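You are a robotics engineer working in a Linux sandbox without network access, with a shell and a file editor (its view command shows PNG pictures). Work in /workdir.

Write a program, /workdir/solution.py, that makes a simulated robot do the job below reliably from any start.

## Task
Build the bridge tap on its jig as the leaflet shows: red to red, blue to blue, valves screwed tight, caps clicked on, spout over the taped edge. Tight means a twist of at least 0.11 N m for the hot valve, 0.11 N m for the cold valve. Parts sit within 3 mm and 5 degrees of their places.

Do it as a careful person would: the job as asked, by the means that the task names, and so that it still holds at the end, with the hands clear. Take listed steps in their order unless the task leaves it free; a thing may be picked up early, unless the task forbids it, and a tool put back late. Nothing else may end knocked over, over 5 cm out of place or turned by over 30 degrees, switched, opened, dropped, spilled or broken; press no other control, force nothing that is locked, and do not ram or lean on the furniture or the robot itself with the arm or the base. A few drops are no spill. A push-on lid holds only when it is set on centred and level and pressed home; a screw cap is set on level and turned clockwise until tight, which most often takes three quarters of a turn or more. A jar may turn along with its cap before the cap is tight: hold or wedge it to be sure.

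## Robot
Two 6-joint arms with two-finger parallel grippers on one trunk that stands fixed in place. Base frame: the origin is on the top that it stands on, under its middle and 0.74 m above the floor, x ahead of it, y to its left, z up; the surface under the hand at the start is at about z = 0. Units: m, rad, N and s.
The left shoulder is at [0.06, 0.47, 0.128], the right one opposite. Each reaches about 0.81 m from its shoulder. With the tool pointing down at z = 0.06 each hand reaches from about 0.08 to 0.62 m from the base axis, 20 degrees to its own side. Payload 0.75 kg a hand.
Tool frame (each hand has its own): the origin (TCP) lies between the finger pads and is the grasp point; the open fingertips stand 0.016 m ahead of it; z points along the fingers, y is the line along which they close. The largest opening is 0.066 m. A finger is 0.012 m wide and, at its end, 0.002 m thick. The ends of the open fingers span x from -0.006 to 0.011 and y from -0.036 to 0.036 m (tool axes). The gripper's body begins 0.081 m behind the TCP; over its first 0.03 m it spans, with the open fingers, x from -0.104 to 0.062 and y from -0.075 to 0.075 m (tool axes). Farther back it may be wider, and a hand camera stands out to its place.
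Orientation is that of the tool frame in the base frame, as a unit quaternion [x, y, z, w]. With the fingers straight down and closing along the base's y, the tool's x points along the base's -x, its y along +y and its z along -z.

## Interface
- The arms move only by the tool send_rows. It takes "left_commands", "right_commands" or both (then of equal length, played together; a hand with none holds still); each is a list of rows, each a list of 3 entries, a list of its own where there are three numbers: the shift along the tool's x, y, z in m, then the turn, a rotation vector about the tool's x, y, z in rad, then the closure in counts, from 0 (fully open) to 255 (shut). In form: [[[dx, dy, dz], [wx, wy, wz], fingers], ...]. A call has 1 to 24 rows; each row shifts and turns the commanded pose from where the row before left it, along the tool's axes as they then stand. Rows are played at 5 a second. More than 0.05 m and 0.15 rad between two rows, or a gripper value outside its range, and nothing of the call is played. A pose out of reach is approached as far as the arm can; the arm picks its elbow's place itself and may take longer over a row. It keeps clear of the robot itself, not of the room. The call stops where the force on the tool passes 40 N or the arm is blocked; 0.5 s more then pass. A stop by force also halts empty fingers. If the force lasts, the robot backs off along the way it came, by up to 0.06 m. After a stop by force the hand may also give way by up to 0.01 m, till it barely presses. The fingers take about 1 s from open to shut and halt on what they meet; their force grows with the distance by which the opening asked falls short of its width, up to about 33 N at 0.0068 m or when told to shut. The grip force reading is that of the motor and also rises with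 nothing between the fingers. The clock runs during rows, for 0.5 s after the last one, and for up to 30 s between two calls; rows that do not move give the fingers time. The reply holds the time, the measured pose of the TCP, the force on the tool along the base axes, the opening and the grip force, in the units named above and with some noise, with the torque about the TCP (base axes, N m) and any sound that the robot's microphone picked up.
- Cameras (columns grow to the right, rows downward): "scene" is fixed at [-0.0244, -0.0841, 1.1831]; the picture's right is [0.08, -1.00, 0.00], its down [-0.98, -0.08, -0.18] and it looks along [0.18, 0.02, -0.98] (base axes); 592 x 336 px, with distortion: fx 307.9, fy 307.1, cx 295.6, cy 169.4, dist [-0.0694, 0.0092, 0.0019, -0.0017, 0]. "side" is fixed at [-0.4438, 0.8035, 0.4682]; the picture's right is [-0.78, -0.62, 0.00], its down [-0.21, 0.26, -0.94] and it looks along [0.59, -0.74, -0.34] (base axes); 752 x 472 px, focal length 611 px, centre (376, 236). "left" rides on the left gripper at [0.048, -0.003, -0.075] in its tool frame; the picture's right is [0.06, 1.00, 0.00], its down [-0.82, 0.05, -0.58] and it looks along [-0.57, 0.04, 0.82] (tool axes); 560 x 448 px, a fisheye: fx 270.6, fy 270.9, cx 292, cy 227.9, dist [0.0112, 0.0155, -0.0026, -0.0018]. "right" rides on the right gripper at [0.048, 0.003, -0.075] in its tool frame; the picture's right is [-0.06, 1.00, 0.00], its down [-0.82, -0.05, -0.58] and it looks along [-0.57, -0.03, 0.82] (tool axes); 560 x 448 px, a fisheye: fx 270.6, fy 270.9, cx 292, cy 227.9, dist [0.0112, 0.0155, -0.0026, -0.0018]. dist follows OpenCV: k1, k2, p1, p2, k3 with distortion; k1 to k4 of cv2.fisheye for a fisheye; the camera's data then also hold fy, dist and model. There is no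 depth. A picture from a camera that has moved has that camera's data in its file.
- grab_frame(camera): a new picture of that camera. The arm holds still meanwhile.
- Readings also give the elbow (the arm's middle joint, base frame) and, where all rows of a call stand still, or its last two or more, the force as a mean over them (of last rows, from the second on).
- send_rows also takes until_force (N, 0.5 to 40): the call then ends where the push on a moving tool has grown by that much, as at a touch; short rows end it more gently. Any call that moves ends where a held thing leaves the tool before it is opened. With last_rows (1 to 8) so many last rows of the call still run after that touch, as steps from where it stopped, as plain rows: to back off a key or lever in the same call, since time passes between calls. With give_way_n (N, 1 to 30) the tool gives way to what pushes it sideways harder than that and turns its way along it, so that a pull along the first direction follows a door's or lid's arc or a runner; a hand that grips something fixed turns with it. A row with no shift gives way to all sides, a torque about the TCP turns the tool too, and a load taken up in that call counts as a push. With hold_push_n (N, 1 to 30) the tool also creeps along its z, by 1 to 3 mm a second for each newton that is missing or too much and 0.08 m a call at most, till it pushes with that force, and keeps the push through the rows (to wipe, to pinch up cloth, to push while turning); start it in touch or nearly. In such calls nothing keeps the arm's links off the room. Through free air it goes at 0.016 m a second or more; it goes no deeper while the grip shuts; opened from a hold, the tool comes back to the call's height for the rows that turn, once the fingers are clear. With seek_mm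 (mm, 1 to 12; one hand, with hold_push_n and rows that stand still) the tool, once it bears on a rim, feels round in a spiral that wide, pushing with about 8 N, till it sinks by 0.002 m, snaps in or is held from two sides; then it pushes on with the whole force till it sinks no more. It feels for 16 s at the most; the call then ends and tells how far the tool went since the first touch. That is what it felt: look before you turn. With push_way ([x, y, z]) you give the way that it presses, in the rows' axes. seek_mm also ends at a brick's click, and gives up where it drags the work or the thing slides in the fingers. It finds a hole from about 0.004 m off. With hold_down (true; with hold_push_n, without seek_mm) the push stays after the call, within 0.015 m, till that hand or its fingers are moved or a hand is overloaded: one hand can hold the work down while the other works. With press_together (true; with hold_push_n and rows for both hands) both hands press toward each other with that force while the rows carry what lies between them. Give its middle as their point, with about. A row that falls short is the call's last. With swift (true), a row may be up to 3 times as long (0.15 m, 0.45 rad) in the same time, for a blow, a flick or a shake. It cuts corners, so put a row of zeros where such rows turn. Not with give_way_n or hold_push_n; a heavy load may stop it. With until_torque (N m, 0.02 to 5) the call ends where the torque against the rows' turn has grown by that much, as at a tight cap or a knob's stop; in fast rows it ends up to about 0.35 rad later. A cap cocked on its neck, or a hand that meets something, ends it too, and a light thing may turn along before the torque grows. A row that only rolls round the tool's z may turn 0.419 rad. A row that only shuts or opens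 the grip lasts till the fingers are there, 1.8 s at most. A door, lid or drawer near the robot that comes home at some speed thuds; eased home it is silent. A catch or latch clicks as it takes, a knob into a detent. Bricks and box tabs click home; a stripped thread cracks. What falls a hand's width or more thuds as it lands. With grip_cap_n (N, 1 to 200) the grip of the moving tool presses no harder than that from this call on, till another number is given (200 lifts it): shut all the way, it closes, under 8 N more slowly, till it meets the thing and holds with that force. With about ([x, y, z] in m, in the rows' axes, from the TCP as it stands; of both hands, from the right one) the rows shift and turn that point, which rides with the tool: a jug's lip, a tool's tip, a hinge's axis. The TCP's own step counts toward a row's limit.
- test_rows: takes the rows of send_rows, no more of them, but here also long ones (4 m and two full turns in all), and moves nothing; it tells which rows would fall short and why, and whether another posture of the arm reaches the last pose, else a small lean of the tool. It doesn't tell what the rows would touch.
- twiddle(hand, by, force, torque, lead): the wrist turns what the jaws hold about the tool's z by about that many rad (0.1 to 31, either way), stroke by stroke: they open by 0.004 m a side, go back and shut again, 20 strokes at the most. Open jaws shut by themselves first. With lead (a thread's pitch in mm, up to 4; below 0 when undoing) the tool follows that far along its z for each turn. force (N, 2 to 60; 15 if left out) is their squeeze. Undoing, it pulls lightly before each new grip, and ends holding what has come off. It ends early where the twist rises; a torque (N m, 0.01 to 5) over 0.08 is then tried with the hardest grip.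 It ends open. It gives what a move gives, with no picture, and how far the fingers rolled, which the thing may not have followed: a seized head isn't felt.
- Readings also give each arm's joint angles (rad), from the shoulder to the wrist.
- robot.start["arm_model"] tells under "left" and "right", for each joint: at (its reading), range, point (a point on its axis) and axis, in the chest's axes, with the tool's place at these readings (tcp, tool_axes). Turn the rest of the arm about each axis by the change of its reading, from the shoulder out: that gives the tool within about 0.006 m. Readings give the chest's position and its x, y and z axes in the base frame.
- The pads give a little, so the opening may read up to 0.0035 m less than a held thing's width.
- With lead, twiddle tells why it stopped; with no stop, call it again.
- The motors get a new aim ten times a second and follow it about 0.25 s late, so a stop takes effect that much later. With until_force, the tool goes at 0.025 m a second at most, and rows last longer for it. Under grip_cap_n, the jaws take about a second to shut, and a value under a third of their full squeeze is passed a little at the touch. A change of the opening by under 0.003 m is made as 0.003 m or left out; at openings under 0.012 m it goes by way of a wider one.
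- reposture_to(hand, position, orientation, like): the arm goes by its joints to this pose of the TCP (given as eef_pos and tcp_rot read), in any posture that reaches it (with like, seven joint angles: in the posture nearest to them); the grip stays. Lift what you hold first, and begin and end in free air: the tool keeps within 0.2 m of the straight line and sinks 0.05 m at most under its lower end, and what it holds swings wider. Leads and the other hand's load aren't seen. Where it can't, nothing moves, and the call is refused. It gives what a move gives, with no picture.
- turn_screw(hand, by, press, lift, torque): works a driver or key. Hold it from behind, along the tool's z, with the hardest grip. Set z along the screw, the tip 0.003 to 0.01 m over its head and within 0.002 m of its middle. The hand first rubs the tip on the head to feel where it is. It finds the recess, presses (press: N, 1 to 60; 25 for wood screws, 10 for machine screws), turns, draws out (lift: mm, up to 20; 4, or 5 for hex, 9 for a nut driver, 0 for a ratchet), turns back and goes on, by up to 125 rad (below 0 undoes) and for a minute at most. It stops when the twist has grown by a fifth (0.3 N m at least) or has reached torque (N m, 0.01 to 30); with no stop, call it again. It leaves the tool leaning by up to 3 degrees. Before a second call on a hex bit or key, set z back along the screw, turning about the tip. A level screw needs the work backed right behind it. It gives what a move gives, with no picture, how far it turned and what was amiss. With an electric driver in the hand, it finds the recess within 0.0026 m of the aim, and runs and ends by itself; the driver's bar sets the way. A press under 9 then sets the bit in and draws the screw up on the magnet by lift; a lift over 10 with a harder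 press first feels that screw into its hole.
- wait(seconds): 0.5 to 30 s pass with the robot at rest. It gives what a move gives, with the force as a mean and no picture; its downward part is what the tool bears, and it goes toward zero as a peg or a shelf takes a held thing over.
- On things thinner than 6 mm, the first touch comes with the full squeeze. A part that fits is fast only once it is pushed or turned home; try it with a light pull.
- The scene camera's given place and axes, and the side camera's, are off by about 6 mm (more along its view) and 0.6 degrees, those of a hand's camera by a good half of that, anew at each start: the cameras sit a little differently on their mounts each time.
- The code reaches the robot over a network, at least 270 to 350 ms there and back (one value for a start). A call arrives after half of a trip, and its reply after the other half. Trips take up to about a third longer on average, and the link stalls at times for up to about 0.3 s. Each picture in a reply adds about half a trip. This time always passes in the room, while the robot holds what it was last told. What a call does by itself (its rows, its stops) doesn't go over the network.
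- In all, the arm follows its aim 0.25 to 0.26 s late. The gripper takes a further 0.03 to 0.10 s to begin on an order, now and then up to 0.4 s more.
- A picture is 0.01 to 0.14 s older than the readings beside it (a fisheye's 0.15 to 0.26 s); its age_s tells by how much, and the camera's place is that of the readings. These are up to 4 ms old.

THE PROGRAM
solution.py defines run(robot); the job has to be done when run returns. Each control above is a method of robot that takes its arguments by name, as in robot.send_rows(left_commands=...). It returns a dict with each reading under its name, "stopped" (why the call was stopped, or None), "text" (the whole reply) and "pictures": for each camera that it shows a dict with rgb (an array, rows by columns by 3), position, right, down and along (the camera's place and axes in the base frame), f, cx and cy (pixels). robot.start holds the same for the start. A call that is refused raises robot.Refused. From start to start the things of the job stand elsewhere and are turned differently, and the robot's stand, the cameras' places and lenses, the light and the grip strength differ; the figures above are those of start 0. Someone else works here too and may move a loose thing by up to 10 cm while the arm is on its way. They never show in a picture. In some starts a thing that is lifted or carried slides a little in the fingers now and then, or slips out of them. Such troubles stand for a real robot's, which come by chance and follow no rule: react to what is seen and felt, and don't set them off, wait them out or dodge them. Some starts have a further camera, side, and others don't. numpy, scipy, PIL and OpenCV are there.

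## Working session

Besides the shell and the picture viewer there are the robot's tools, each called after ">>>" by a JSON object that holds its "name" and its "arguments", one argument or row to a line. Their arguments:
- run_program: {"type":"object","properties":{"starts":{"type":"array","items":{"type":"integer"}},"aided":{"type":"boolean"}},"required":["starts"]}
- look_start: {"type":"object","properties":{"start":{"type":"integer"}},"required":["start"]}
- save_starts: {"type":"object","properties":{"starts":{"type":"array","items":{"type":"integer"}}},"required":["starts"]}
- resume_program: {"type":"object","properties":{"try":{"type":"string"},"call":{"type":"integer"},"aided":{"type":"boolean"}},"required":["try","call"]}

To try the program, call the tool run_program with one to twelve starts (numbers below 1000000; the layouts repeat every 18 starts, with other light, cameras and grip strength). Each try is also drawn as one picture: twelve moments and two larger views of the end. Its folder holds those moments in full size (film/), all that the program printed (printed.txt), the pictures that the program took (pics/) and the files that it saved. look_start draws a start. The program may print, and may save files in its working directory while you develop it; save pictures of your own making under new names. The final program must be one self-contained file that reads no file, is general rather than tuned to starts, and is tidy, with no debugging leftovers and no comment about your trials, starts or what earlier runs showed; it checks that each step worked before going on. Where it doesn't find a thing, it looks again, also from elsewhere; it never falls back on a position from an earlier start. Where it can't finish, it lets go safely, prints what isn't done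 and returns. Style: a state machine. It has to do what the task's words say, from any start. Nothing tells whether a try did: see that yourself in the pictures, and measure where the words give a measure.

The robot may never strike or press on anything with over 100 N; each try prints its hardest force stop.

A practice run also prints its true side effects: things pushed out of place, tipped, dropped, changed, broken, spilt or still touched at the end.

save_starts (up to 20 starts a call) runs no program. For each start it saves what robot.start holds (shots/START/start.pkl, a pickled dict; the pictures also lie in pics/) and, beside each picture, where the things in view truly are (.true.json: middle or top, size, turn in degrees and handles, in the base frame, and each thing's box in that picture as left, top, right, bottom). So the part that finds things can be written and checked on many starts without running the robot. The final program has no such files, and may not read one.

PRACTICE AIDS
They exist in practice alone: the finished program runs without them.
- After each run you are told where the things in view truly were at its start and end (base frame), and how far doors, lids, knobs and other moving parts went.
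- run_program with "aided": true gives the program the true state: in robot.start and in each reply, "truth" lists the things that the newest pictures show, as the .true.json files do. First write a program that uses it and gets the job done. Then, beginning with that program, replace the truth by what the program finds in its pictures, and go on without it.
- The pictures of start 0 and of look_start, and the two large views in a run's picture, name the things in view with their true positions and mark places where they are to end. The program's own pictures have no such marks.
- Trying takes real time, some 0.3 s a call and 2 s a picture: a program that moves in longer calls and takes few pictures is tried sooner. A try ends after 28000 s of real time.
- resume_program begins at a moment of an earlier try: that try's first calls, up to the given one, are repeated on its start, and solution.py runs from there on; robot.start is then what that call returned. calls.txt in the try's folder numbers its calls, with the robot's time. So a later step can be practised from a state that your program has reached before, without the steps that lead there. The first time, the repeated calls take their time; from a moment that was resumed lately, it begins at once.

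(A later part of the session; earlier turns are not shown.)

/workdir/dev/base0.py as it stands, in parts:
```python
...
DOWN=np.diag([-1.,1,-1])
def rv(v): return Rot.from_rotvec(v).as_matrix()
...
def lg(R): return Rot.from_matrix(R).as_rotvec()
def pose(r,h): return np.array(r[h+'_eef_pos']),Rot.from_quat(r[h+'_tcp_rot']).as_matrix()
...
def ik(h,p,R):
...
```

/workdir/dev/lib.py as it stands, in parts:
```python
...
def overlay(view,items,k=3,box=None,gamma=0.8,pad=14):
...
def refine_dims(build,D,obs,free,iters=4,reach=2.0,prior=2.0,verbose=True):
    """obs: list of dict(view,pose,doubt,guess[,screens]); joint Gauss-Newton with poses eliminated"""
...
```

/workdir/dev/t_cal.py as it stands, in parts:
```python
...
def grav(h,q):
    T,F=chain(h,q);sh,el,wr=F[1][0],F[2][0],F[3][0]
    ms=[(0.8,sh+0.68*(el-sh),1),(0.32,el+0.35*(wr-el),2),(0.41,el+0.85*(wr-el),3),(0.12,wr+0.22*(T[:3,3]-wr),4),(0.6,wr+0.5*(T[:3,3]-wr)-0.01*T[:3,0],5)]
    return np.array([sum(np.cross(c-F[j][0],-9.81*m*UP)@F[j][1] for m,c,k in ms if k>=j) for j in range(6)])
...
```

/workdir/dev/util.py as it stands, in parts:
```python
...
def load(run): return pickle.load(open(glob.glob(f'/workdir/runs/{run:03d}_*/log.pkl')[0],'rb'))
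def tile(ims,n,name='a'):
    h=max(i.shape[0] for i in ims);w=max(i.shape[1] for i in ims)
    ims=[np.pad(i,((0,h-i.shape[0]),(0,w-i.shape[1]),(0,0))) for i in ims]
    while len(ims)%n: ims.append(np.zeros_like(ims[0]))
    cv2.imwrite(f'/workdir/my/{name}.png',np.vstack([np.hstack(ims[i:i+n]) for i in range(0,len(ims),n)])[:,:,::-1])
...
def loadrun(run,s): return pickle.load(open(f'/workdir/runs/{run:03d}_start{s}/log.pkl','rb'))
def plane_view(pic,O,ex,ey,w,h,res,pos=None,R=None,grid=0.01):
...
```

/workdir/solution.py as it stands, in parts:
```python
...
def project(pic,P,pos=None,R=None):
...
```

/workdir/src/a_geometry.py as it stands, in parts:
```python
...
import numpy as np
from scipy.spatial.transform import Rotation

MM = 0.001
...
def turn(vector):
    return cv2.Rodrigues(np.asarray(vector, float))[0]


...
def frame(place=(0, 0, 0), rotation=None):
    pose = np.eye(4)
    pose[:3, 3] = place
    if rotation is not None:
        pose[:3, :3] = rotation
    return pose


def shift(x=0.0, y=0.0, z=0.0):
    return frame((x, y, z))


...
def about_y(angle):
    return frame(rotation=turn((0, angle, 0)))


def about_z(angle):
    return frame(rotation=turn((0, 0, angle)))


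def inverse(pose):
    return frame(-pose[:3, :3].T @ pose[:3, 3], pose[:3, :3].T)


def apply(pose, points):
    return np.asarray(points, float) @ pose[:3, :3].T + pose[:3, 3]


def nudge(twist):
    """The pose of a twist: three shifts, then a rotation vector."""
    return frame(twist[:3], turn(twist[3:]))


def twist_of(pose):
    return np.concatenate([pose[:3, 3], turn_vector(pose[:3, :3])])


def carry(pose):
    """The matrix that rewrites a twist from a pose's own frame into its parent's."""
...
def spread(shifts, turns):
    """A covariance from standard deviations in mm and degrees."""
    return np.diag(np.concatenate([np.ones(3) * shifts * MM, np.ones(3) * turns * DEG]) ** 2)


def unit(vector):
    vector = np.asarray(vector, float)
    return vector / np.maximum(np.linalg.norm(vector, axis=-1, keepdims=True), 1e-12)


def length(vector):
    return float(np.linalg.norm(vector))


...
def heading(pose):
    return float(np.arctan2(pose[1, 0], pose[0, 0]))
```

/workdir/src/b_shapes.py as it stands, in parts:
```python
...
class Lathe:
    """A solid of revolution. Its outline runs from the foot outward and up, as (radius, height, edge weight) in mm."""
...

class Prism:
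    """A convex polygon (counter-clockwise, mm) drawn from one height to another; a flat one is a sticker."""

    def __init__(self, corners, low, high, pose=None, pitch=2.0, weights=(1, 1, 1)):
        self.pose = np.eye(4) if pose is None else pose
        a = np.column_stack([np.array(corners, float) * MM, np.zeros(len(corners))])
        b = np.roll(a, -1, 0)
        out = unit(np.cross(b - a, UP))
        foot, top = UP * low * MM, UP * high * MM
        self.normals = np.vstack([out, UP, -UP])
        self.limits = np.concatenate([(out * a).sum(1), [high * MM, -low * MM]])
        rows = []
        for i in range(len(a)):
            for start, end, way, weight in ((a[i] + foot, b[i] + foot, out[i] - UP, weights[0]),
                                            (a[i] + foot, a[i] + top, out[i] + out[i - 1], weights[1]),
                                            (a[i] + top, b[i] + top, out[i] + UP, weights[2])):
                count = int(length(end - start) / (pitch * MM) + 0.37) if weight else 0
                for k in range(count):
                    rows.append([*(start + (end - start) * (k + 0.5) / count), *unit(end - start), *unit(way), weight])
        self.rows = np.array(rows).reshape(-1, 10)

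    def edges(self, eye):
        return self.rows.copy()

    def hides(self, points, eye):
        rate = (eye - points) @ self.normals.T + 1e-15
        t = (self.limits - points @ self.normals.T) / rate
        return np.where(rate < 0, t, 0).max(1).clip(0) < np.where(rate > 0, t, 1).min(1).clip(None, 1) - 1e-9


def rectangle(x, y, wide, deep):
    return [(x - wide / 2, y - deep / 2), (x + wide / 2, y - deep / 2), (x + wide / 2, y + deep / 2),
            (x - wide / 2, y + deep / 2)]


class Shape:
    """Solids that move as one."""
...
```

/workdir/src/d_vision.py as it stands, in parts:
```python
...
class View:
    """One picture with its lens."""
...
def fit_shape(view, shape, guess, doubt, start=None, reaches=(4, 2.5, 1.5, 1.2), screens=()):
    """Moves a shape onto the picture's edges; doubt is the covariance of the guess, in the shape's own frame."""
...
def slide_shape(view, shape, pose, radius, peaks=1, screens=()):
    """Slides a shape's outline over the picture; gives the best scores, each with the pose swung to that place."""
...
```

```bash
cd /workdir/dev; cat > t_fric.py <<'E'
from t_cal import *
from base0 import rv,lg,DOWN
np.set_printoptions(precision=1)
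for h in ('left','right'):
  for s in (2,5,12,16):
    Lg=[l for l in loadrun(5,s) if l['h']==h and 'rows' in l and 'cmd' in l]
    T0=frame(*pose(pickle.load(open(f'../shots/{s}/start.pkl','rb')),h));A=[]
    for l in Lg:
        p,R=l['cmd'];qc=ik(h,p,R);row=l['rows'][-1];R0=R@rv(row[1]).T;qp=ik(h,p-R0@row[0],R0);qm=ik(h,*pose(l['r'],h))
        if qp is None or qm is None: continue
        Tc=frame(p,R);Jd=[]
        for k in range(6):
            Tn=T0@nudge(np.eye(6)[k]*1e-5)@inverse(T0)@Tc;Jd.append((ik(h,Tn[:3,3],Tn[:3,:3])-qc)/1e-5)
        A.append((qc-qm,qc-qp,grav(h,qm),np.array(Jd).T))
    rows=[];y=[];js=[]
    for e,v,g,Jd in A:
        for j in range(6):
            if abs(v[j])<0.012: continue
            r=np.zeros(16);r[:6]=-Jd[j];r[6+j]=np.sign(v[j])
            if j==1: r[12]=np.sign(v[j])*g[1];r[13]=g[1]
            if j==2: r[14]=g[2]
            if j==4: r[15]=g[4]
            rows.append(r);y.append(e[j]);js.append(j)
    X=np.array(rows);y=np.array(y);js=np.array(js);c=np.linalg.lstsq(X,y,rcond=None)[0];r=y-X@c
    print(h[0],s,'d0',c[:3]*1e3,'rot off DOWN',lg(DOWN.T@T0[:3,:3]@rv(c[3:6]))*1e3,'fr',c[6:12]*1e3,'frg,sag',c[12:]*1e3,'res',np.array([r[js==j].std() for j in range(6)])*1e3)
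E
python3 t_fric.py
```

```text
l 2 d0 [ 0.2  2.3 -9.5] rot off DOWN [ 4.9 -4.5  1.1] fr [ 4.8 13.5 14.5  4.9  8.6  5.2] frg,sag [ 1.1 -3.1 -2.6  1.5] res [6.4 5.1 6.9 6.  5.1 7.3]
l 5 d0 [ 1.7  1.4 -8. ] rot off DOWN [ 6.6 -3.2  5.3] fr [ 5.4 12.5 11.5  5.4  6.7  5.5] frg,sag [  1.8  -3.2  -1.5 -12.4] res [7.1 5.3 7.4 3.5 6.2 7.8]
l 12 d0 [-0.1 -0.9 -5. ] rot off DOWN [-7.5 -6.3  1.5] fr [ 4.6  8.8 12.3  6.3  7.5  4.4] frg,sag [  1.6  -2.9  -1.8 -14.6] res [4.2 5.2 6.3 3.5 5.1 4.5]
l 16 d0 [ 0.5  2.4 -6.2] rot off DOWN [ 1.8 -0.1 -0.4] fr [ 5.  10.3 10.7  5.6  5.9  4.8] frg,sag [  1.7  -2.3   0.1 -22.3] res [4.1 2.4 3.5 4.9 3.7 6.3]
r 2 d0 [ 0.9 -0.7 -3.2] rot off DOWN [ 3.4 -2.2 -2.4] fr [ 4.2  6.7 10.9  4.5  7.7  4.7] frg,sag [ 2.2 -2.9 -0.8 -4.1] res [3.6 6.6 7.8 5.6 6.  6.1]
r 5 d0 [-0.2 -0.1 -5.5] rot off DOWN [-1.7 -6.7  1.5] fr [ 4.8 15.7 10.8  7.3  6.2  2.6] frg,sag [  0.7  -2.7  -1.6 -11.4] res [ 4.2  8.8 12.5  4.5  7.5  6.1]
r 12 d0 [-0.3  1.1 -3.3] rot off DOWN [ 0.1 -1.6  0. ] fr [ 4.5  8.9 12.3  4.7  8.5  4.8] frg,sag [ 1.8 -3.  -3.3  3.4] res [3.9 5.4 7.5 5.3 6.1 5.9]
r 16 d0 [-0.6  0.3 -3.4] rot off DOWN [ 0.6 -4.6 -2.6] fr [ 3.6 11.5 11.8  4.4  8.9  4.2] frg,sag [ 1.7 -2.4 -1.8 -2. ] res [ 1.6  7.2 10.1  3.2  6.8  2. ]
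```

```bash
cd /workdir/dev; python3 - <<'E'
from lib import *
d=pickle.load(open('../shots/4/start.pkl','rb'));print(d['right_eef_pos'],d['right_elbow'])
d2=pickle.load(open('../shots/11/start.pkl','rb'));print(d2['left_eef_pos'])
a=plane_view(d['pictures']['side'],[0.2,0,0.35],[1,0,0],[0,0,-1],800,560,0.0014,grid=0.02)
b=plane_view(d2['pictures']['side'],np.array(d2['left_eef_pos'])+[0,0,0.1],[1,0,0],[0,0,-1],560,560,0.0007)
tile([a,b],2)
E
```

```text
[0.2823, -0.2136, 0.325] [0.0979, -0.427, 0.428]
[0.3962, 0.4696, 0.2412]
```

View /workdir/my/a.png

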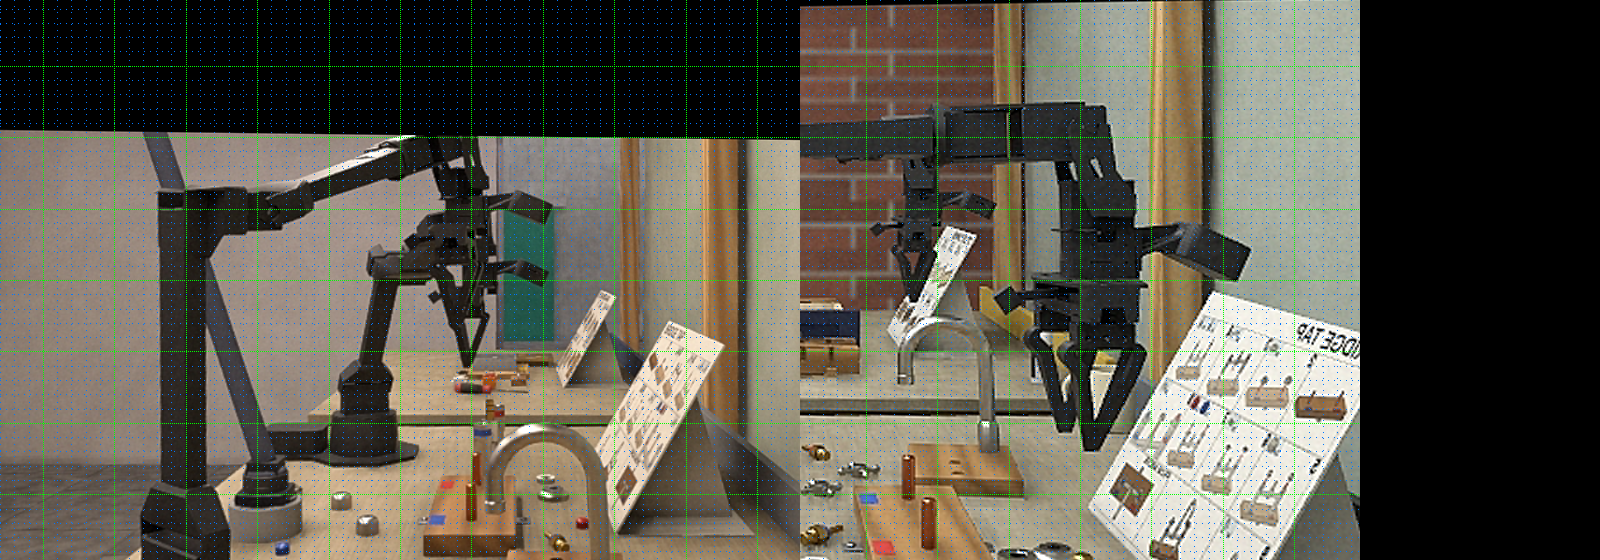

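```bash
cd /workdir/src; python3 - <<'E'
p='b_shapes.py';s=open(p).read()
a=s.index('class Prism:');b=s.index('def rectangle')
s=s[:a]+'''class Block:
    """The convex hull of some corners (mm), with those of its edges that show, as (corner, corner, weight)."""

    def __init__(self, corners, lines, pose=None, pitch=2.0):
        self.pose = np.eye(4) if pose is None else pose
        self.corners = np.array(corners, float) * MM
        planes = ConvexHull(self.corners).equations
        planes = planes[np.unique(planes.round(6), axis=0, return_index=True)[1]]
        self.normals, self.limits = planes[:, :3], -planes[:, 3]
        rows = []
        for i, j, weight in lines:
            start, end = self.corners[i], self.corners[j]
            depth = self.limits - self.normals @ (start + end) / 2
            way = unit(self.normals[depth < depth.min() + 1e-5].sum(0))
            count = int(length(end - start) / (pitch * MM) + 0.37) if weight else 0
            rows += [[*(start + (end - start) * (k + 0.5) / count), *unit(end - start), *way, weight] for k in range(count)]
        self.rows = np.array(rows).reshape(-1, 10)

    def edges(self, eye):
        return self.rows.copy()

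    def hides(self, points, eye):
        rate = (eye - points) @ self.normals.T + 1e-15
        t = (self.limits - points @ self.normals.T) / rate
        return np.where(rate < 0, t, 0).max(1).clip(0) < np.where(rate > 0, t, 1).min(1).clip(None, 1) - 1e-9


def prism(corners, low, high, pose=None, pitch=2.0, weights=(1, 1, 1), top=None):
    """A polygon drawn from one height to another; the weights are those of its foot, side and top edges."""
    n = len(corners)
    lines = [line for i in range(n) for line in ((i, (i + 1) % n, weights[0]), (i, n + i, weights[1]),
                                                 (n + i, n + (i + 1) % n, weights[2]))]
    return Block([(*c, low) for c in corners] + [(*c, high) for c in top or corners], lines, pose, pitch)


'''+s[b:]
open(p,'w').write(s)
p='a_geometry.py';s=open(p).read()
s=s.replace("from scipy.spatial.transform","from scipy.spatial import ConvexHull\nfrom scipy.spatial.transform")
open(p,'w').write(s)
E
cd ../dev; cat > t_fing2.py <<'E'
from lib import *
M0={'left':nudge(np.array([0.04818, -0.0032, -0.07494, -0.49057, -0.46142, 1.45965])),'right':nudge(np.array([0.04774, 0.00301, -0.07357, -0.46917, -0.49775, 1.575]))}
def fingers(d,w):
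    ax,az,bx,gx,gy,ex,ey,t,y0,bz=d
    S=[]
    for sg in (1,-1):
        c=[(ax,y0,az),(bx,y0,bz),(gx,gy,-48),(ex,gy*54.4/64,-38.4),(ax,y0+t,az),(bx,y0+t,bz),(gx,22,-48),(ex,ey,-38.4)]
        S.append(Block([(x,sg*(y+w/2),z) for x,y,z in c],[(0,1,2),(1,2,1),(4,7,1),(0,4,1)],pitch=1.5))
    return Shape(S)
D0=[8.6,16,0,-23.2,6.4,19.5,24,1.5,0,15.8]
if __name__=='__main__':
  obs=[];ims=[]
  for s in range(18):
    d=pickle.load(open(f'../shots/{s}/start.pkl','rb'))
    for h in('left','right'):
        v=View(d['pictures'][h]);G=inverse(M0[h]);S=fingers(D0,66);doubt=carry(M0[h])@spread(2.5,0.3)@carry(M0[h]).T
        c=[]
        for dz in (-6,-3,0,3,6):
            for dy in (-4,0,4):
              for dx in (-4,0,4): c+=slide_shape(v,S,shift(dx*MM,dy*MM,dz*MM)@G,5)
        X=max(c,key=lambda a:a[0])[1];v._responses=None
        f=fit_shape(v,S,G,doubt,start=X,reaches=(6,4,3,2,1.5));obs.append(dict(view=v,pose=f.pose,guess=G,doubt=doubt,h=h,s=s))
  D=refine_dims(lambda d:fingers(d,66),D0,obs,[0,2,3,4,6,7],iters=5,reach=3,prior=3)
  for h in('left','right'):
    E=np.array([twist_of(inverse(M0[h])@inverse(o['pose'])) for o in obs if o['h']==h])*1e3;print(h,E.mean(0),E.std(0))
  for o in obs:
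    if o['s'] in(2,5,12,16): print(o['s'],o['h'],twist_of(inverse(M0[o['h']])@inverse(o['pose']))*1e3,round(o['fit'].score,2))
  print(min(o['fit'].score for o in obs))
  tile([overlay(o['view'],[(fingers(D,66),o['pose'])],3,box=[40,150,540,420]) for o in obs[:1]],1)
E
python3 t_fing2.py
```

```text
[7.99, 16.0, -2.22, -21.96, 4.66, 19.5, 22.81, 1.32, 0.0, 15.8] score 0.818
[8.16, 16.0, -1.77, -23.13, 5.51, 19.5, 23.65, 1.89, 0.0, 15.8] score 0.949
[8.15, 16.0, -1.79, -22.94, 5.4, 19.5, 23.6, 1.85, 0.0, 15.8] score 0.948
 sd [0.23, 0.23, 0.56, 0.34, 0.74, 0.17]
left [-0.211 -0.019  1.149 -0.017  2.209  1.325] [1.754 2.29  3.525 3.397 2.801 3.968]
right [ 0.008  0.613 -0.675 -0.471  0.018  0.752] [2.053 2.148 4.661 3.345 3.441 3.163]
2 left [-0.889 -2.575  0.055  0.894  4.291  0.747] 0.97
2 right [-0.112  1.622  0.705 -3.228 -5.778 -5.102] 0.96
5 left [-0.09   1.211  6.903 -1.1    0.86   2.963] 0.96
5 right [-1.262 -2.535 -0.74   6.112  2.281 -2.426] 0.97
12 left [-1.141 -1.61  -1.027 -2.474  3.35   6.768] 0.93
12 right [2.283 4.783 1.551 1.269 2.3   3.366] 0.92
16 left [ 1.244 -1.173  5.94   4.752  6.159 -0.755] 0.93
16 right [ 2.51   0.153 -6.484 -3.81  -2.043  2.451] 0.95
0.9177739764684014
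```

```bash
cd /workdir/src; cat > c_parts.py <<'E'


# ---------------------------------------------------------------- the things of the job (mm)

PEG_Y = 0.09
BOARD_TOP = 0.0283
PEG_TOP = 0.0784


def jig_shape():
    solids = [prism(rectangle(0, 0, 120, 300), 0, 28.3, pitch=6, weights=(0.3, 0.2, 0.5), top=rectangle(-0.4, 0, 119, 298.7))]
    for sign in (1, -1):
        solids.append(prism(rectangle(-45.9, sign * 90, 20, 44.1), 28.3, 28.4, pitch=3, weights=(0, 0, 1.5)))
        solids.append(Lathe([(7.3, 28.3, 0), (7.15, 28.3, 1), (7.15, 75.9, 0.5), (5.25, 78.4, 0.5), (0, 78.4, 0)],
                            shift(y=sign * PEG_Y), pitch=3))
    return Shape(solids)


def finger_shape(opening):
    """Both fingers, in the tool's frame."""
    corners = [(8.15, 0, 16), (-1.8, 0, 15.8), (-22.9, 5.4, -48), (19.5, 4.6, -38.4),
               (8.15, 1.85, 16), (-1.8, 1.85, 15.8), (-22.9, 22, -48), (19.5, 23.6, -38.4)]
    return Shape([Block([(x, sign * (y + opening / MM / 2), z) for x, y, z in corners],
                        [(0, 1, 2), (1, 2, 1), (4, 7, 1), (0, 4, 1)], pitch=1.5) for sign in (1, -1)])


JIG = jig_shape()
E
cat > e_arm.py <<'E'


# ---------------------------------------------------------------- the arm's geometry and the room

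JOINT_LOW = np.array([-3.0, -1.75, 0.38, -2.95, 0.25, -2.97])
JOINT_HIGH = np.array([3.0, 1.17, 3.0, 2.95, 2.14, 2.97])
UPPER_ARM = np.array([0.0595, 0.0, 0.3])
FOREARM = 0.3
WRIST_TO_TOOL = 0.1998
FULL_OPENING = 0.066
FINGERS_DOWN = np.diag([-1.0, 1.0, -1.0, 1.0])


def spins(angles, axis):
    matrices = np.zeros((len(angles), 3, 3))
    a, b = (axis + 1) % 3, (axis + 2) % 3
    matrices[:, axis, axis] = 1
    matrices[:, a, a] = matrices[:, b, b] = np.cos(angles)
    matrices[:, b, a] = np.sin(angles)
    matrices[:, a, b] = -matrices[:, b, a]
    return matrices


class Linkage:
    """One six-joint arm, elbow up."""

    def __init__(self, model, chest):
        self.shoulder = np.array(model["point"][1]) + chest
        self.sense = np.sign(model["axis"][0][2])

    def links(self, joints):
        """Elbow, wrist, tool place and tool axes for rows of joint angles."""
        q = np.atleast_2d(joints).T
        axes = spins(self.sense * q[0], 2) @ spins(q[1], 1)
        elbow = self.shoulder + axes @ UPPER_ARM
        axes = axes @ spins(q[2], 1)
        wrist = elbow + FOREARM * axes[:, :, 2]
        axes = axes @ spins(self.sense * q[3], 2) @ spins(q[4], 1) @ spins(self.sense * q[5], 2)
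        return elbow, wrist, wrist + WRIST_TO_TOOL * axes[:, :, 2], axes

    def forward(self, joints):
        _, _, place, axes = self.links(joints)
        return frame(place[0], axes[0])

    def solve(self, pose):
        """Joint angles for a tool pose; a pose out of reach gives a straight elbow."""
        x, y, z = pose[:3, 3] - WRIST_TO_TOOL * pose[:3, 2] - self.shoulder
        upper, crook = length(UPPER_ARM), np.arctan2(UPPER_ARM[0], UPPER_ARM[2])
        bend = np.arccos(np.clip((x * x + y * y + z * z - upper ** 2 - FOREARM ** 2) / (2 * upper * FOREARM), -1, 1))
        lean = np.arctan2(np.hypot(x, y), z) - np.arctan2(FOREARM * np.sin(bend), upper + FOREARM * np.cos(bend))
        swing = np.arctan2(y, x)
        rest = (turn((0, 0, swing)) @ turn((0, lean + bend, 0))).T @ pose[:3, :3]
        return np.array([self.sense * swing, lean - crook, bend + crook, self.sense * np.arctan2(rest[1, 2], rest[0, 2]),
                         np.arccos(np.clip(rest[2, 2], -1, 1)), self.sense * np.arctan2(rest[2, 1], -rest[2, 0])])


def joint_margin(joints):
    return float(np.minimum(joints - JOINT_LOW, JOINT_HIGH - joints).min())


def hand_balls(opening):
    """Balls (x, y, z, radius) that fill the hand, in the tool's frame."""
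    half = opening / MM / 2
    balls = [(52, 0, -80, 15), (30, 0, -85, 16), (-78, 0, -120, 30), (-48, 0, -122, 20), (0, 0, -135, 42), (0, 0, -170, 36)]
    for sign in (1, -1):
        balls += [(x, sign * (half + y), z, r) for x, y, z, r in (
            (6, 1.5, 13.5, 2.5), (0, 1.5, 13.5, 2.5), (7, 4, 6, 3.5), (-1.5, 4, 6, 3.5), (7, 6.5, -3, 5), (-3, 6.5, -3, 5),
            (8, 10, -16, 7), (-6, 10, -16, 7), (9, 14, -32, 10), (-8, 14, -32, 10), (14, 17, -52, 13), (-10, 17, -52, 14),
            (0, 18, -70, 18))]
        balls += [(x, sign * y, -98, 19) for x in (-14, 14) for y in (25, 57)]
    return np.array(balls) * MM


class Room:
    """Named obstacles: boxes and upright cylinders, each as a pose, half sizes and whether it is round."""

    def __init__(self):
        self.things = {}

    def put(self, name, pieces):
        self.things[name] = pieces

    def drop(self, name):
        self.things.pop(name, None)

    def pieces(self, without=()):
        chosen = [piece for name, pieces in self.things.items() if name not in without for piece in pieces]
        return (np.array([inverse(pose) for pose, _, _ in chosen]), np.array([half for _, half, _ in chosen]),
                np.array([is_round for _, _, is_round in chosen]))

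    @staticmethod
    def gaps(pieces, balls):
        """The least distance to any piece, for each row of balls."""
        backs, halves, rounds = pieces
        local = np.abs(balls[:, None, :, :3] @ backs[:, :3, :3].transpose(0, 2, 1) + backs[:, None, :3, 3])
        local[:, rounds, :, 0] = np.hypot(local[:, rounds, :, 0], local[:, rounds, :, 1])
        local[:, rounds, :, 1] = 0
        out = local - halves[:, None]
        distance = np.sqrt(np.square(np.maximum(out, 0)).sum(3)) + np.minimum(out.max(3), 0)
        return (distance - balls[:, None, :, 3]).min((1, 2))


def box(pose, x, y, z):
    """An obstacle that spans these ranges (mm) in a frame."""
    low, high = np.array([x, y, z], float).T * MM
    return pose @ frame((low + high) / 2), (high - low) / 2, False


def post(pose, radius, low, high):
    return pose @ shift(z=(low + high) / 2 * MM), np.array([radius, radius, (high - low) / 2]) * MM, True
E
cat > f_hand.py <<'E'


# ---------------------------------------------------------------- one hand: calibration, moving, looking

JOINT_PLAY = np.array([4.5, 18.0, 11.0, 4.5, 7.5, 4.5]) * 1e-3
ERROR_SPREAD = np.array([8, 8, 8, 60, 35, 40, 3, 3, 5, 5, 5, 5, 1.5, 1.5, 2, 4, 4, 1]) * 1e-3
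STILL = [[0.0, 0.0, 0.0], [0.0, 0.0, 0.0]]


class Trouble(Exception):
    """A step did not go as planned."""


class Hand:
    """An arm with its gripper and camera. Poses given to it and taken from it are true ones, in the base frame.

    The errors are six joint offsets, a twist of the camera on its mount and a twist of the arm's foot.
    The lead is how far each motor's aim lies ahead of its joint, within the play that friction leaves."""

    def __init__(self, robot, side):
        self.robot, self.side, self.reply = robot, side, robot.start
        self.linkage = Linkage(robot.start["arm_model"][side], np.array(robot.start["chest position"]))
        self.joints = self.linkage.solve(self.read_pose())
        self.given_mount = inverse(self.read_pose()) @ View(robot.start["pictures"][side]).told
        self.errors = np.zeros(18)
        self.lead = np.zeros(6)
        self.closure = 0
        self.load = np.zeros((0, 4))

    def read(self, name):
        return np.array(self.reply[f"{self.side}_{name}"], float)

    def read_pose(self):
        return frame(self.read("eef_pos"), Rotation.from_quat(self.read("tcp_rot")).as_matrix())

    def foot(self, errors):
        return frame(self.linkage.shoulder) @ nudge(errors[12:]) @ frame(-self.linkage.shoulder)

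    def pose_at(self, joints, errors=None):
        errors = self.errors if errors is None else errors
        return self.foot(errors) @ self.linkage.forward(joints + errors[:6])

    def camera_at(self, joints, errors):
        return self.pose_at(joints, errors) @ self.given_mount @ nudge(errors[6:12])

    def joints_for(self, pose):
        return self.linkage.solve(inverse(self.foot(self.errors)) @ pose) - self.errors[:6]

    @property
    def pose(self):
        return self.pose_at(self.joints)

    @property
    def mount(self):
        return self.given_mount @ nudge(self.errors[6:12])

    @property
    def opening(self):
        return float(self.read("grip_width"))

    def balls(self, joints, opening=None, load=None):
        """Balls that fill the arm, the hand and its load, for rows of joint angles."""
        elbow, wrist, place, axes = self.linkage.links(np.atleast_2d(joints) + self.errors[:6])
        local = np.vstack([hand_balls(self.opening if opening is None else opening), self.load if load is None else load])
        arm = [elbow + share * (wrist - elbow) for share in np.linspace(0, 1, 7)]
        arm += [elbow + share * (self.linkage.shoulder - elbow) for share in (0.2, 0.4, 0.6)]
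        centres = np.concatenate([local[:, :3] @ axes.transpose(0, 2, 1) + place[:, None], np.stack(arm, 1)], 1)
        radii = np.concatenate([local[:, 3], np.full(len(arm), 0.036)])
        return np.concatenate([apply(self.foot(self.errors), centres), np.tile(radii[:, None], (len(place), 1, 1))], 2)

    def note(self, joints, aim):
        self.joints = joints
        self.lead = np.clip(aim - joints, -JOINT_PLAY, JOINT_PLAY)

    def call(self, control, aim=None, **arguments):
        """Uses one of the robot's controls and takes in the readings; gives the reason of a stop, or None."""
        aim = self.joints + self.lead if aim is None else aim
        self.reply = getattr(self.robot, control)(**arguments)
        joints = self.linkage.solve(self.read_pose())
        self.note(joints, joints if self.reply["stopped"] else aim)
        return self.reply["stopped"]

    def send(self, rows, aim=None, **options):
        return self.call("send_rows", aim, **{f"{self.side}_commands": [[*row, self.closure] for row in rows]}, **options)

    def follow(self, path, rest=1, **options):
        """Plays joint angles, one set a row, each motor aiming ahead by its play; then eases the aim off."""
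        aims, lead, last = [self.joints + self.lead], self.lead, self.joints
        for joints in path:
            share = np.minimum(np.abs(joints - last) / (0.12 * JOINT_PLAY), 1) ** 2
            lead, last = lead + share * (np.sign(joints - last) * JOINT_PLAY - lead), joints
            aims.append(joints + lead)
        aims += [aims[-1]] * rest + [last + 0.6 * lead] * (rest > 0)
        steps = [aims[0]]
        for aim in aims[1:]:
            step = twist_of(inverse(self.linkage.forward(steps[-1])) @ self.linkage.forward(aim))
            count = int(max(length(step[:3]) / 0.044, length(step[3:]) / 0.14)) + 1
            steps += list(np.linspace(steps[-1], aim, count + 1)[1:])
        poses = [self.linkage.forward(aim) for aim in steps]
        rows = [twist_of(inverse(a) @ b).reshape(2, 3).tolist() for a, b in zip(poses, poses[1:])]
        for chunk in np.array_split(np.arange(len(rows)), (len(rows) + 23) // 24):
            stop = self.send([rows[i] for i in chunk], steps[chunk[-1] + 1], **options)
            if stop:
                return stop
        return None

    def line(self, start, goal, step):
        """Joint angles along a straight line of the tool."""
        way = twist_of(inverse(start) @ goal)
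        count = int(max(length(way[:3]) / step, length(way[3:]) / min(5 * step, 0.12))) + 1
        return np.array([self.joints_for(start @ nudge(way * (i + 1) / count)) for i in range(count)])

    def glide(self, goal, step=0.02, **options):
        path = self.line(self.pose, goal, step)
        if joint_margin(path[-1]) < -0.06 or np.abs(np.diff(np.vstack([self.joints, path]), axis=0)).max() > 0.8:
            raise Trouble(f"the {self.side} arm cannot go straight to its goal")
        return self.follow(path, **options)

    def settle(self, goal, sideways=0.5 * MM, upright=1.5 * MM, point=(0, 0, 0), tries=4):
        """Corrects what friction has left, till a point of the tool is that close to where the goal has it."""
        for _ in range(tries):
            miss = apply(goal, point) - apply(self.pose, point)
            askew = length(twist_of(inverse(goal) @ self.pose)[3:])
            if length(miss[:2]) < sideways and abs(miss[2]) < upright and askew < 0.8 * DEG:
                return True
            self.glide(goal, 0.01)
        return False

    def set_opening(self, width, **options):
        self.closure = int(np.clip(round(255 * (1 - width / FULL_OPENING)), 0, 255))
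        return self.send([STILL], **options)

    def look(self):
        """A new picture of the hand's camera, with the fingers' roots blanked out."""
        view = View(self.robot.grab_frame(camera=self.side)["pictures"][self.side])
        self.note(self.linkage.solve(view.told @ inverse(self.given_mount)), self.joints + self.lead)
        view.joints, view.opening, view.pose = self.joints, self.opening, self.pose @ self.mount
        view.screens = [(finger_shape(self.opening + FINGER_SHADE), inverse(self.mount))]
        blank = np.zeros(view.usable.shape, np.uint8)
        for sign in (1, -1):
            corners = np.array([(x, sign * (y + self.opening / MM / 2), z) for x, z in FINGER_ROOT for y in (2, 17, 32, 50)])
            pixels = view.project(apply(inverse(self.mount), corners * MM))
            cv2.fillConvexPoly(blank, cv2.convexHull(np.rint(pixels).astype(np.int32)), 1)
        view.usable &= blank == 0
        return view


FINGER_SHADE = -0.4 * MM
FINGER_ROOT = [(21, -37), (28, -42), (31, -52), (25, -70), (-25, -48), (-25, -70)]
E
cat > g_calibration.py <<'E'


# ---------------------------------------------------------------- calibration on the jig

def root_of(information):
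    values, vectors = np.linalg.eigh(information)
    return (vectors * np.sqrt(np.maximum(values, 0))).T


def loosened(information, slack):
    """An information matrix with some covariance added."""
    return np.linalg.inv(np.linalg.inv(information + np.linalg.inv(spread(100, 30))) + slack)


class Calibration:
    """Finds the jig's place and each arm's errors from the pictures in which the jig and the fingers were fitted."""

    def __init__(self, hands, jig):
        self.hands, self.first_guess, self.jig = hands, jig, jig
        self.sightings = {hand: [] for hand in hands}
        self.mounts = {hand: [] for hand in hands}
        self.values = np.zeros(3 + 18 * len(hands))
        self.spreads = np.concatenate([[0.015, 0.015, 0.05]] + [ERROR_SPREAD] * len(hands))

    def add_fingers(self, hand, view):
        shape, guess = finger_shape(view.opening), inverse(hand.mount)
        moves = [shift(x * MM, y * MM, z * MM) for x in (-4, 0, 4) for y in (-4, 0, 4) for z in range(-12, 13, 4)]
        start = max((hit for move in moves for hit in slide_shape(view, shape, move @ guess, 6)), key=lambda hit: hit[0])[1]
        doubt = carry(hand.mount) @ spread(5, 0.3) @ carry(hand.mount).T
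        fit = fit_shape(view, shape, guess, doubt, start, (6, 4, 3, 2, 1.5))
        if fit.score > 0.7:
            self.mounts[hand].append((inverse(fit.pose), root_of(loosened(fit.information, spread(0.5, 0.3)))))

    def add_jig(self, hand, view, shape):
        guess = inverse(view.pose) @ self.jig
        rolls, depths, radius = ((-9, -6, -3, 0, 3, 6, 9), (-24, -12, 0, 12, 24), 60) if len(self.sightings[hand]) < 2 \
            else ((-2, 0, 2), (-10, 0, 10), 30)
        hits = [hit for roll in rolls for depth in depths
                for hit in slide_shape(view, shape, about_z(roll * DEG) @ shift(z=depth * MM) @ guess, radius, 1, view.screens)]
        fits = [fit_shape(view, shape, start, spread(30, 5), None, (9, 7, 5, 4, 3, 2, 1.5), view.screens)
                for _, start in sorted(hits, key=lambda hit: -hit[0])[:3]]
        fit = max(fits, key=lambda fit: fit.score, default=Fit(guess))
        if fit.score > 0.68 and fit.count > 90:
            self.sightings[hand].append((view.joints, fit.pose, root_of(loosened(fit.information, spread(0.3, 0.08)))))
            self.solve()
        return fit

    def residuals(self, hand, place, errors):
        jig = shift(place[0], place[1]) @ self.first_guess @ about_z(place[2])
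        rows = [root @ twist_of(inverse(hand.camera_at(joints, errors) @ seen) @ jig)
                for joints, seen, root in self.sightings[hand]]
        rows += [root @ twist_of(mount @ inverse(hand.given_mount @ nudge(errors[6:12]))) for mount, root in self.mounts[hand]]
        return np.array(rows).reshape(-1, 6)

    def solve(self):
        for _ in range(3):
            matrix, vector = np.diag(self.spreads ** -2), -self.values / self.spreads ** 2
            for k, hand in enumerate(self.hands):
                index = np.r_[0:3, 3 + 18 * k:21 + 18 * k]
                values = self.values[index]
                rows = self.residuals(hand, values[:3], values[3:])
                slopes = np.stack([(self.residuals(hand, v[:3], v[3:]) - rows).ravel() / 1e-6
                                   for v in values + 1e-6 * np.eye(21)], 1)
                misfit = np.square(rows).sum(1)
                weights = np.repeat(1 / (1 + misfit / (20 + 3 * np.median(misfit))), 6) if len(rows) else np.zeros(0)
                matrix[np.ix_(index, index)] += (slopes.T * weights) @ slopes
                vector[index] -= (slopes.T * weights) @ rows.ravel()
            self.values = self.values + np.linalg.solve(matrix, vector)
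        self.jig = shift(*self.values[:2]) @ self.first_guess @ about_z(self.values[2])
        for k, hand in enumerate(self.hands):
            hand.errors = self.values[3 + 18 * k:21 + 18 * k].copy()
E
cd ../dev; cat > devlog.py <<'E'


import pickle, time, zlib
np.set_printoptions(precision=2, suppress=True, linewidth=200)
LOG = []
class Spy:
    def __init__(self, robot):
        self._r = robot; self.start = robot.start; self.Refused = robot.Refused; self.truth = robot.start.get('truth'); self.n = 0; self.t = 0
    def __getattr__(self, name):
        def f(**kw):
            r = getattr(self._r, name)(**kw); self.n += 1; self.t = r.get('time', self.t)
            if r.get('truth'): self.truth = r['truth']
            if name == 'grab_frame':
                p = dict(r['pictures'][kw['camera']]); p['png'] = cv2.imencode('.png', p.pop('rgb'))[1].tobytes()
                LOG.append(dict(n=self.n, kind='pic', cam=kw['camera'], pic=p, truth=r.get('truth')))
            else:
                LOG.append(dict(n=self.n, kind=name, kw=kw, r={k: v for k, v in r.items() if k not in ('pictures', 'truth')}))
            return r
        return f
_look = Hand.look
def _spy_look(self):
    v = _look(self); LOG[-1].update(pose=v.pose.copy(), joints=v.joints, opening=v.opening, mount=self.mount, errors=self.errors.copy()); v.entry = LOG[-1]; return v
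Hand.look = _spy_look
def dump(**extra):
    pickle.dump(dict(log=LOG, **extra), open('log.pkl', 'wb'))
E
cat > exp_common.py <<'E'
def tool_pose(place, yaw, tilt=0.0, roll=0.0):
    return frame(place) @ about_z(yaw) @ about_y(-tilt) @ FINGERS_DOWN @ about_z(roll)
def jgo(hand, goal, **kw):
    q = hand.joints_for(goal) if np.ndim(goal) == 2 else goal
    if joint_margin(q) < 0: print('unreachable', hand.side, q); return 'unreachable'
    n = int(np.abs((q - hand.joints) * [5, 5, 4, 1.2, 1.2, 1.1]).max() / 0.17) + 1
    s = hand.follow(np.linspace(hand.joints, q, n + 1)[1:], **kw)
    if s: print('STOP', s)
    return s
def az(hand, p): return np.arctan2(p[1] - hand.linkage.shoulder[1], p[0] - 0.06)
def park(hand):
    p = hand.pose[:3, 3]
    if p[2] < 0.27: hand.glide(shift(0.15 * (0.06 - p[0]), 0.15 * (hand.linkage.shoulder[1] - p[1]), 0.28 - p[2]) @ hand.pose, 0.04, rest=0)
    jgo(hand, tool_pose((0.28, np.sign(hand.linkage.shoulder[1]) * 0.52, 0.3), 0), rest=0)
def setup(robot):
    L, R = Hand(robot, 'left'), Hand(robot, 'right')
    park(L); park(R)
    v = View(robot.grab_frame(camera='scene')['pictures']['scene'])
    hits = [h for yaw in np.arange(-12, 13, 3) * DEG for h in slide_shape(v, JIG, inverse(v.pose) @ shift(0.31, 0.02) @ about_z(yaw), 55)]
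    X = max(hits, key=lambda h: h[0])[1]; W = v.pose @ fit_shape(v, JIG, X, spread([30, 30, 10], [1, 1, 5])).pose
    cal = Calibration([L, R], shift(W[0, 3], W[1, 3]) @ about_z(heading(W)))
    for hand in (L, R):
        sg = np.sign(hand.linkage.shoulder[1]); view = View(robot.start['pictures'][hand.side]); view.opening = 0.066
        cal.add_fingers(hand, view); cal.solve()
        for (x, y, z, yaw, tilt, roll) in [(-0.03, 0.12, 0.26, -60, 10, 0), (0.02, 0.17, 0.25, -60, 10, -65), (-0.08, 0.06, 0.25, -60, 15, -100), (-0.05, 0.0, 0.2, -20, 35, 0), (0.03, 0.03, 0.2, -70, 40, -10), (0.0, 0.07, 0.2, -100, 30, 20), (0.02, 0.12, 0.25, -70, 0, 50), (-0.1, 0.15, 0.25, -50, -5, 0)]:
            if jgo(hand, tool_pose(apply(cal.jig, (x, sg * y, z)), sg * yaw * DEG, tilt * DEG, sg * roll * DEG)): continue
            view = hand.look(); f = cal.add_jig(hand, view, JIG)
            print(hand.side, 'jig %.2f %d' % (f.score, f.count), 'pre-err', twist_of(inverse(view.pose) @ cal.jig @ inverse(f.pose)) * [1e3, 1e3, 1e3, 57, 57, 57])
        print(hand.errors * 1e3, cal.jig[:3, 3] * 1e3, heading(cal.jig) / DEG)
        park(hand)
    return L, R, cal
def truth(robot, name): return [t for t in robot.truth if t['name'] == name]
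E
cat > mk.sh <<'E'
#!/bin/bash
# usage: mk.sh exp.py
cd /workdir; cat src/[a-z]_*.py dev/devlog.py dev/exp_common.py dev/$1 > solution.py; python3 -m py_compile solution.py
E
chmod +x mk.sh; cat > exp1.py <<'E'
def run(robot):
    robot = Spy(robot); L, R, cal = setup(robot); print('time', robot.t, robot.n)
    T = robot.start['truth']
    def near(hand, c, name, dist, tilt, dyaw):
        goal = tool_pose(c, az(hand, c) + dyaw, tilt); n = goal[:3, :3] @ hand.mount[:3, 2]
        goal[:3, 3] += -n * dist + [0, 0, 0.012]
        up = goal.copy(); up[2, 3] = max(up[2, 3], 0.16)
        if joint_margin(hand.joints_for(goal)) < 0 or joint_margin(hand.joints_for(up)) < 0: return
        p = hand.pose; 
        if p[2, 3] < 0.15: hand.glide(shift(z=0.16 - p[2, 3]) @ p, 0.04, rest=0)
        jgo(hand, up, rest=0); hand.glide(goal, 0.03); e = [(hand.pose[:3, 3] - goal[:3, 3]) * 1e3]
        for i in range(2): hand.glide(goal); e.append((hand.pose[:3, 3] - goal[:3, 3]) * 1e3)
        v = hand.look(); v.entry['tag'] = name; print(name, *e, (hand.pose[:3, 3] - goal[:3, 3]) * 1e3, twist_of(inverse(goal) @ hand.pose)[3:] / DEG)
    for hand in (L, R):
        for t in T:
            c = np.array(t['centre'])
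            if (c[1] > 0.0) != (hand is L) or max(t['size']) > 0.07 or np.hypot(c[0], c[1]) < 0.13 or c[0] > 0.45 or c[1] < -0.3: continue
            for tilt, dyaw in ((0, 0), (0.55, 0.5), (-0.4, -0.5)): near(hand, c, t['name'], 0.025, tilt, dyaw)
        park(hand)
    dump(jig=cal.jig)
E
./mk.sh exp1.py
```

```text
(no output)
```

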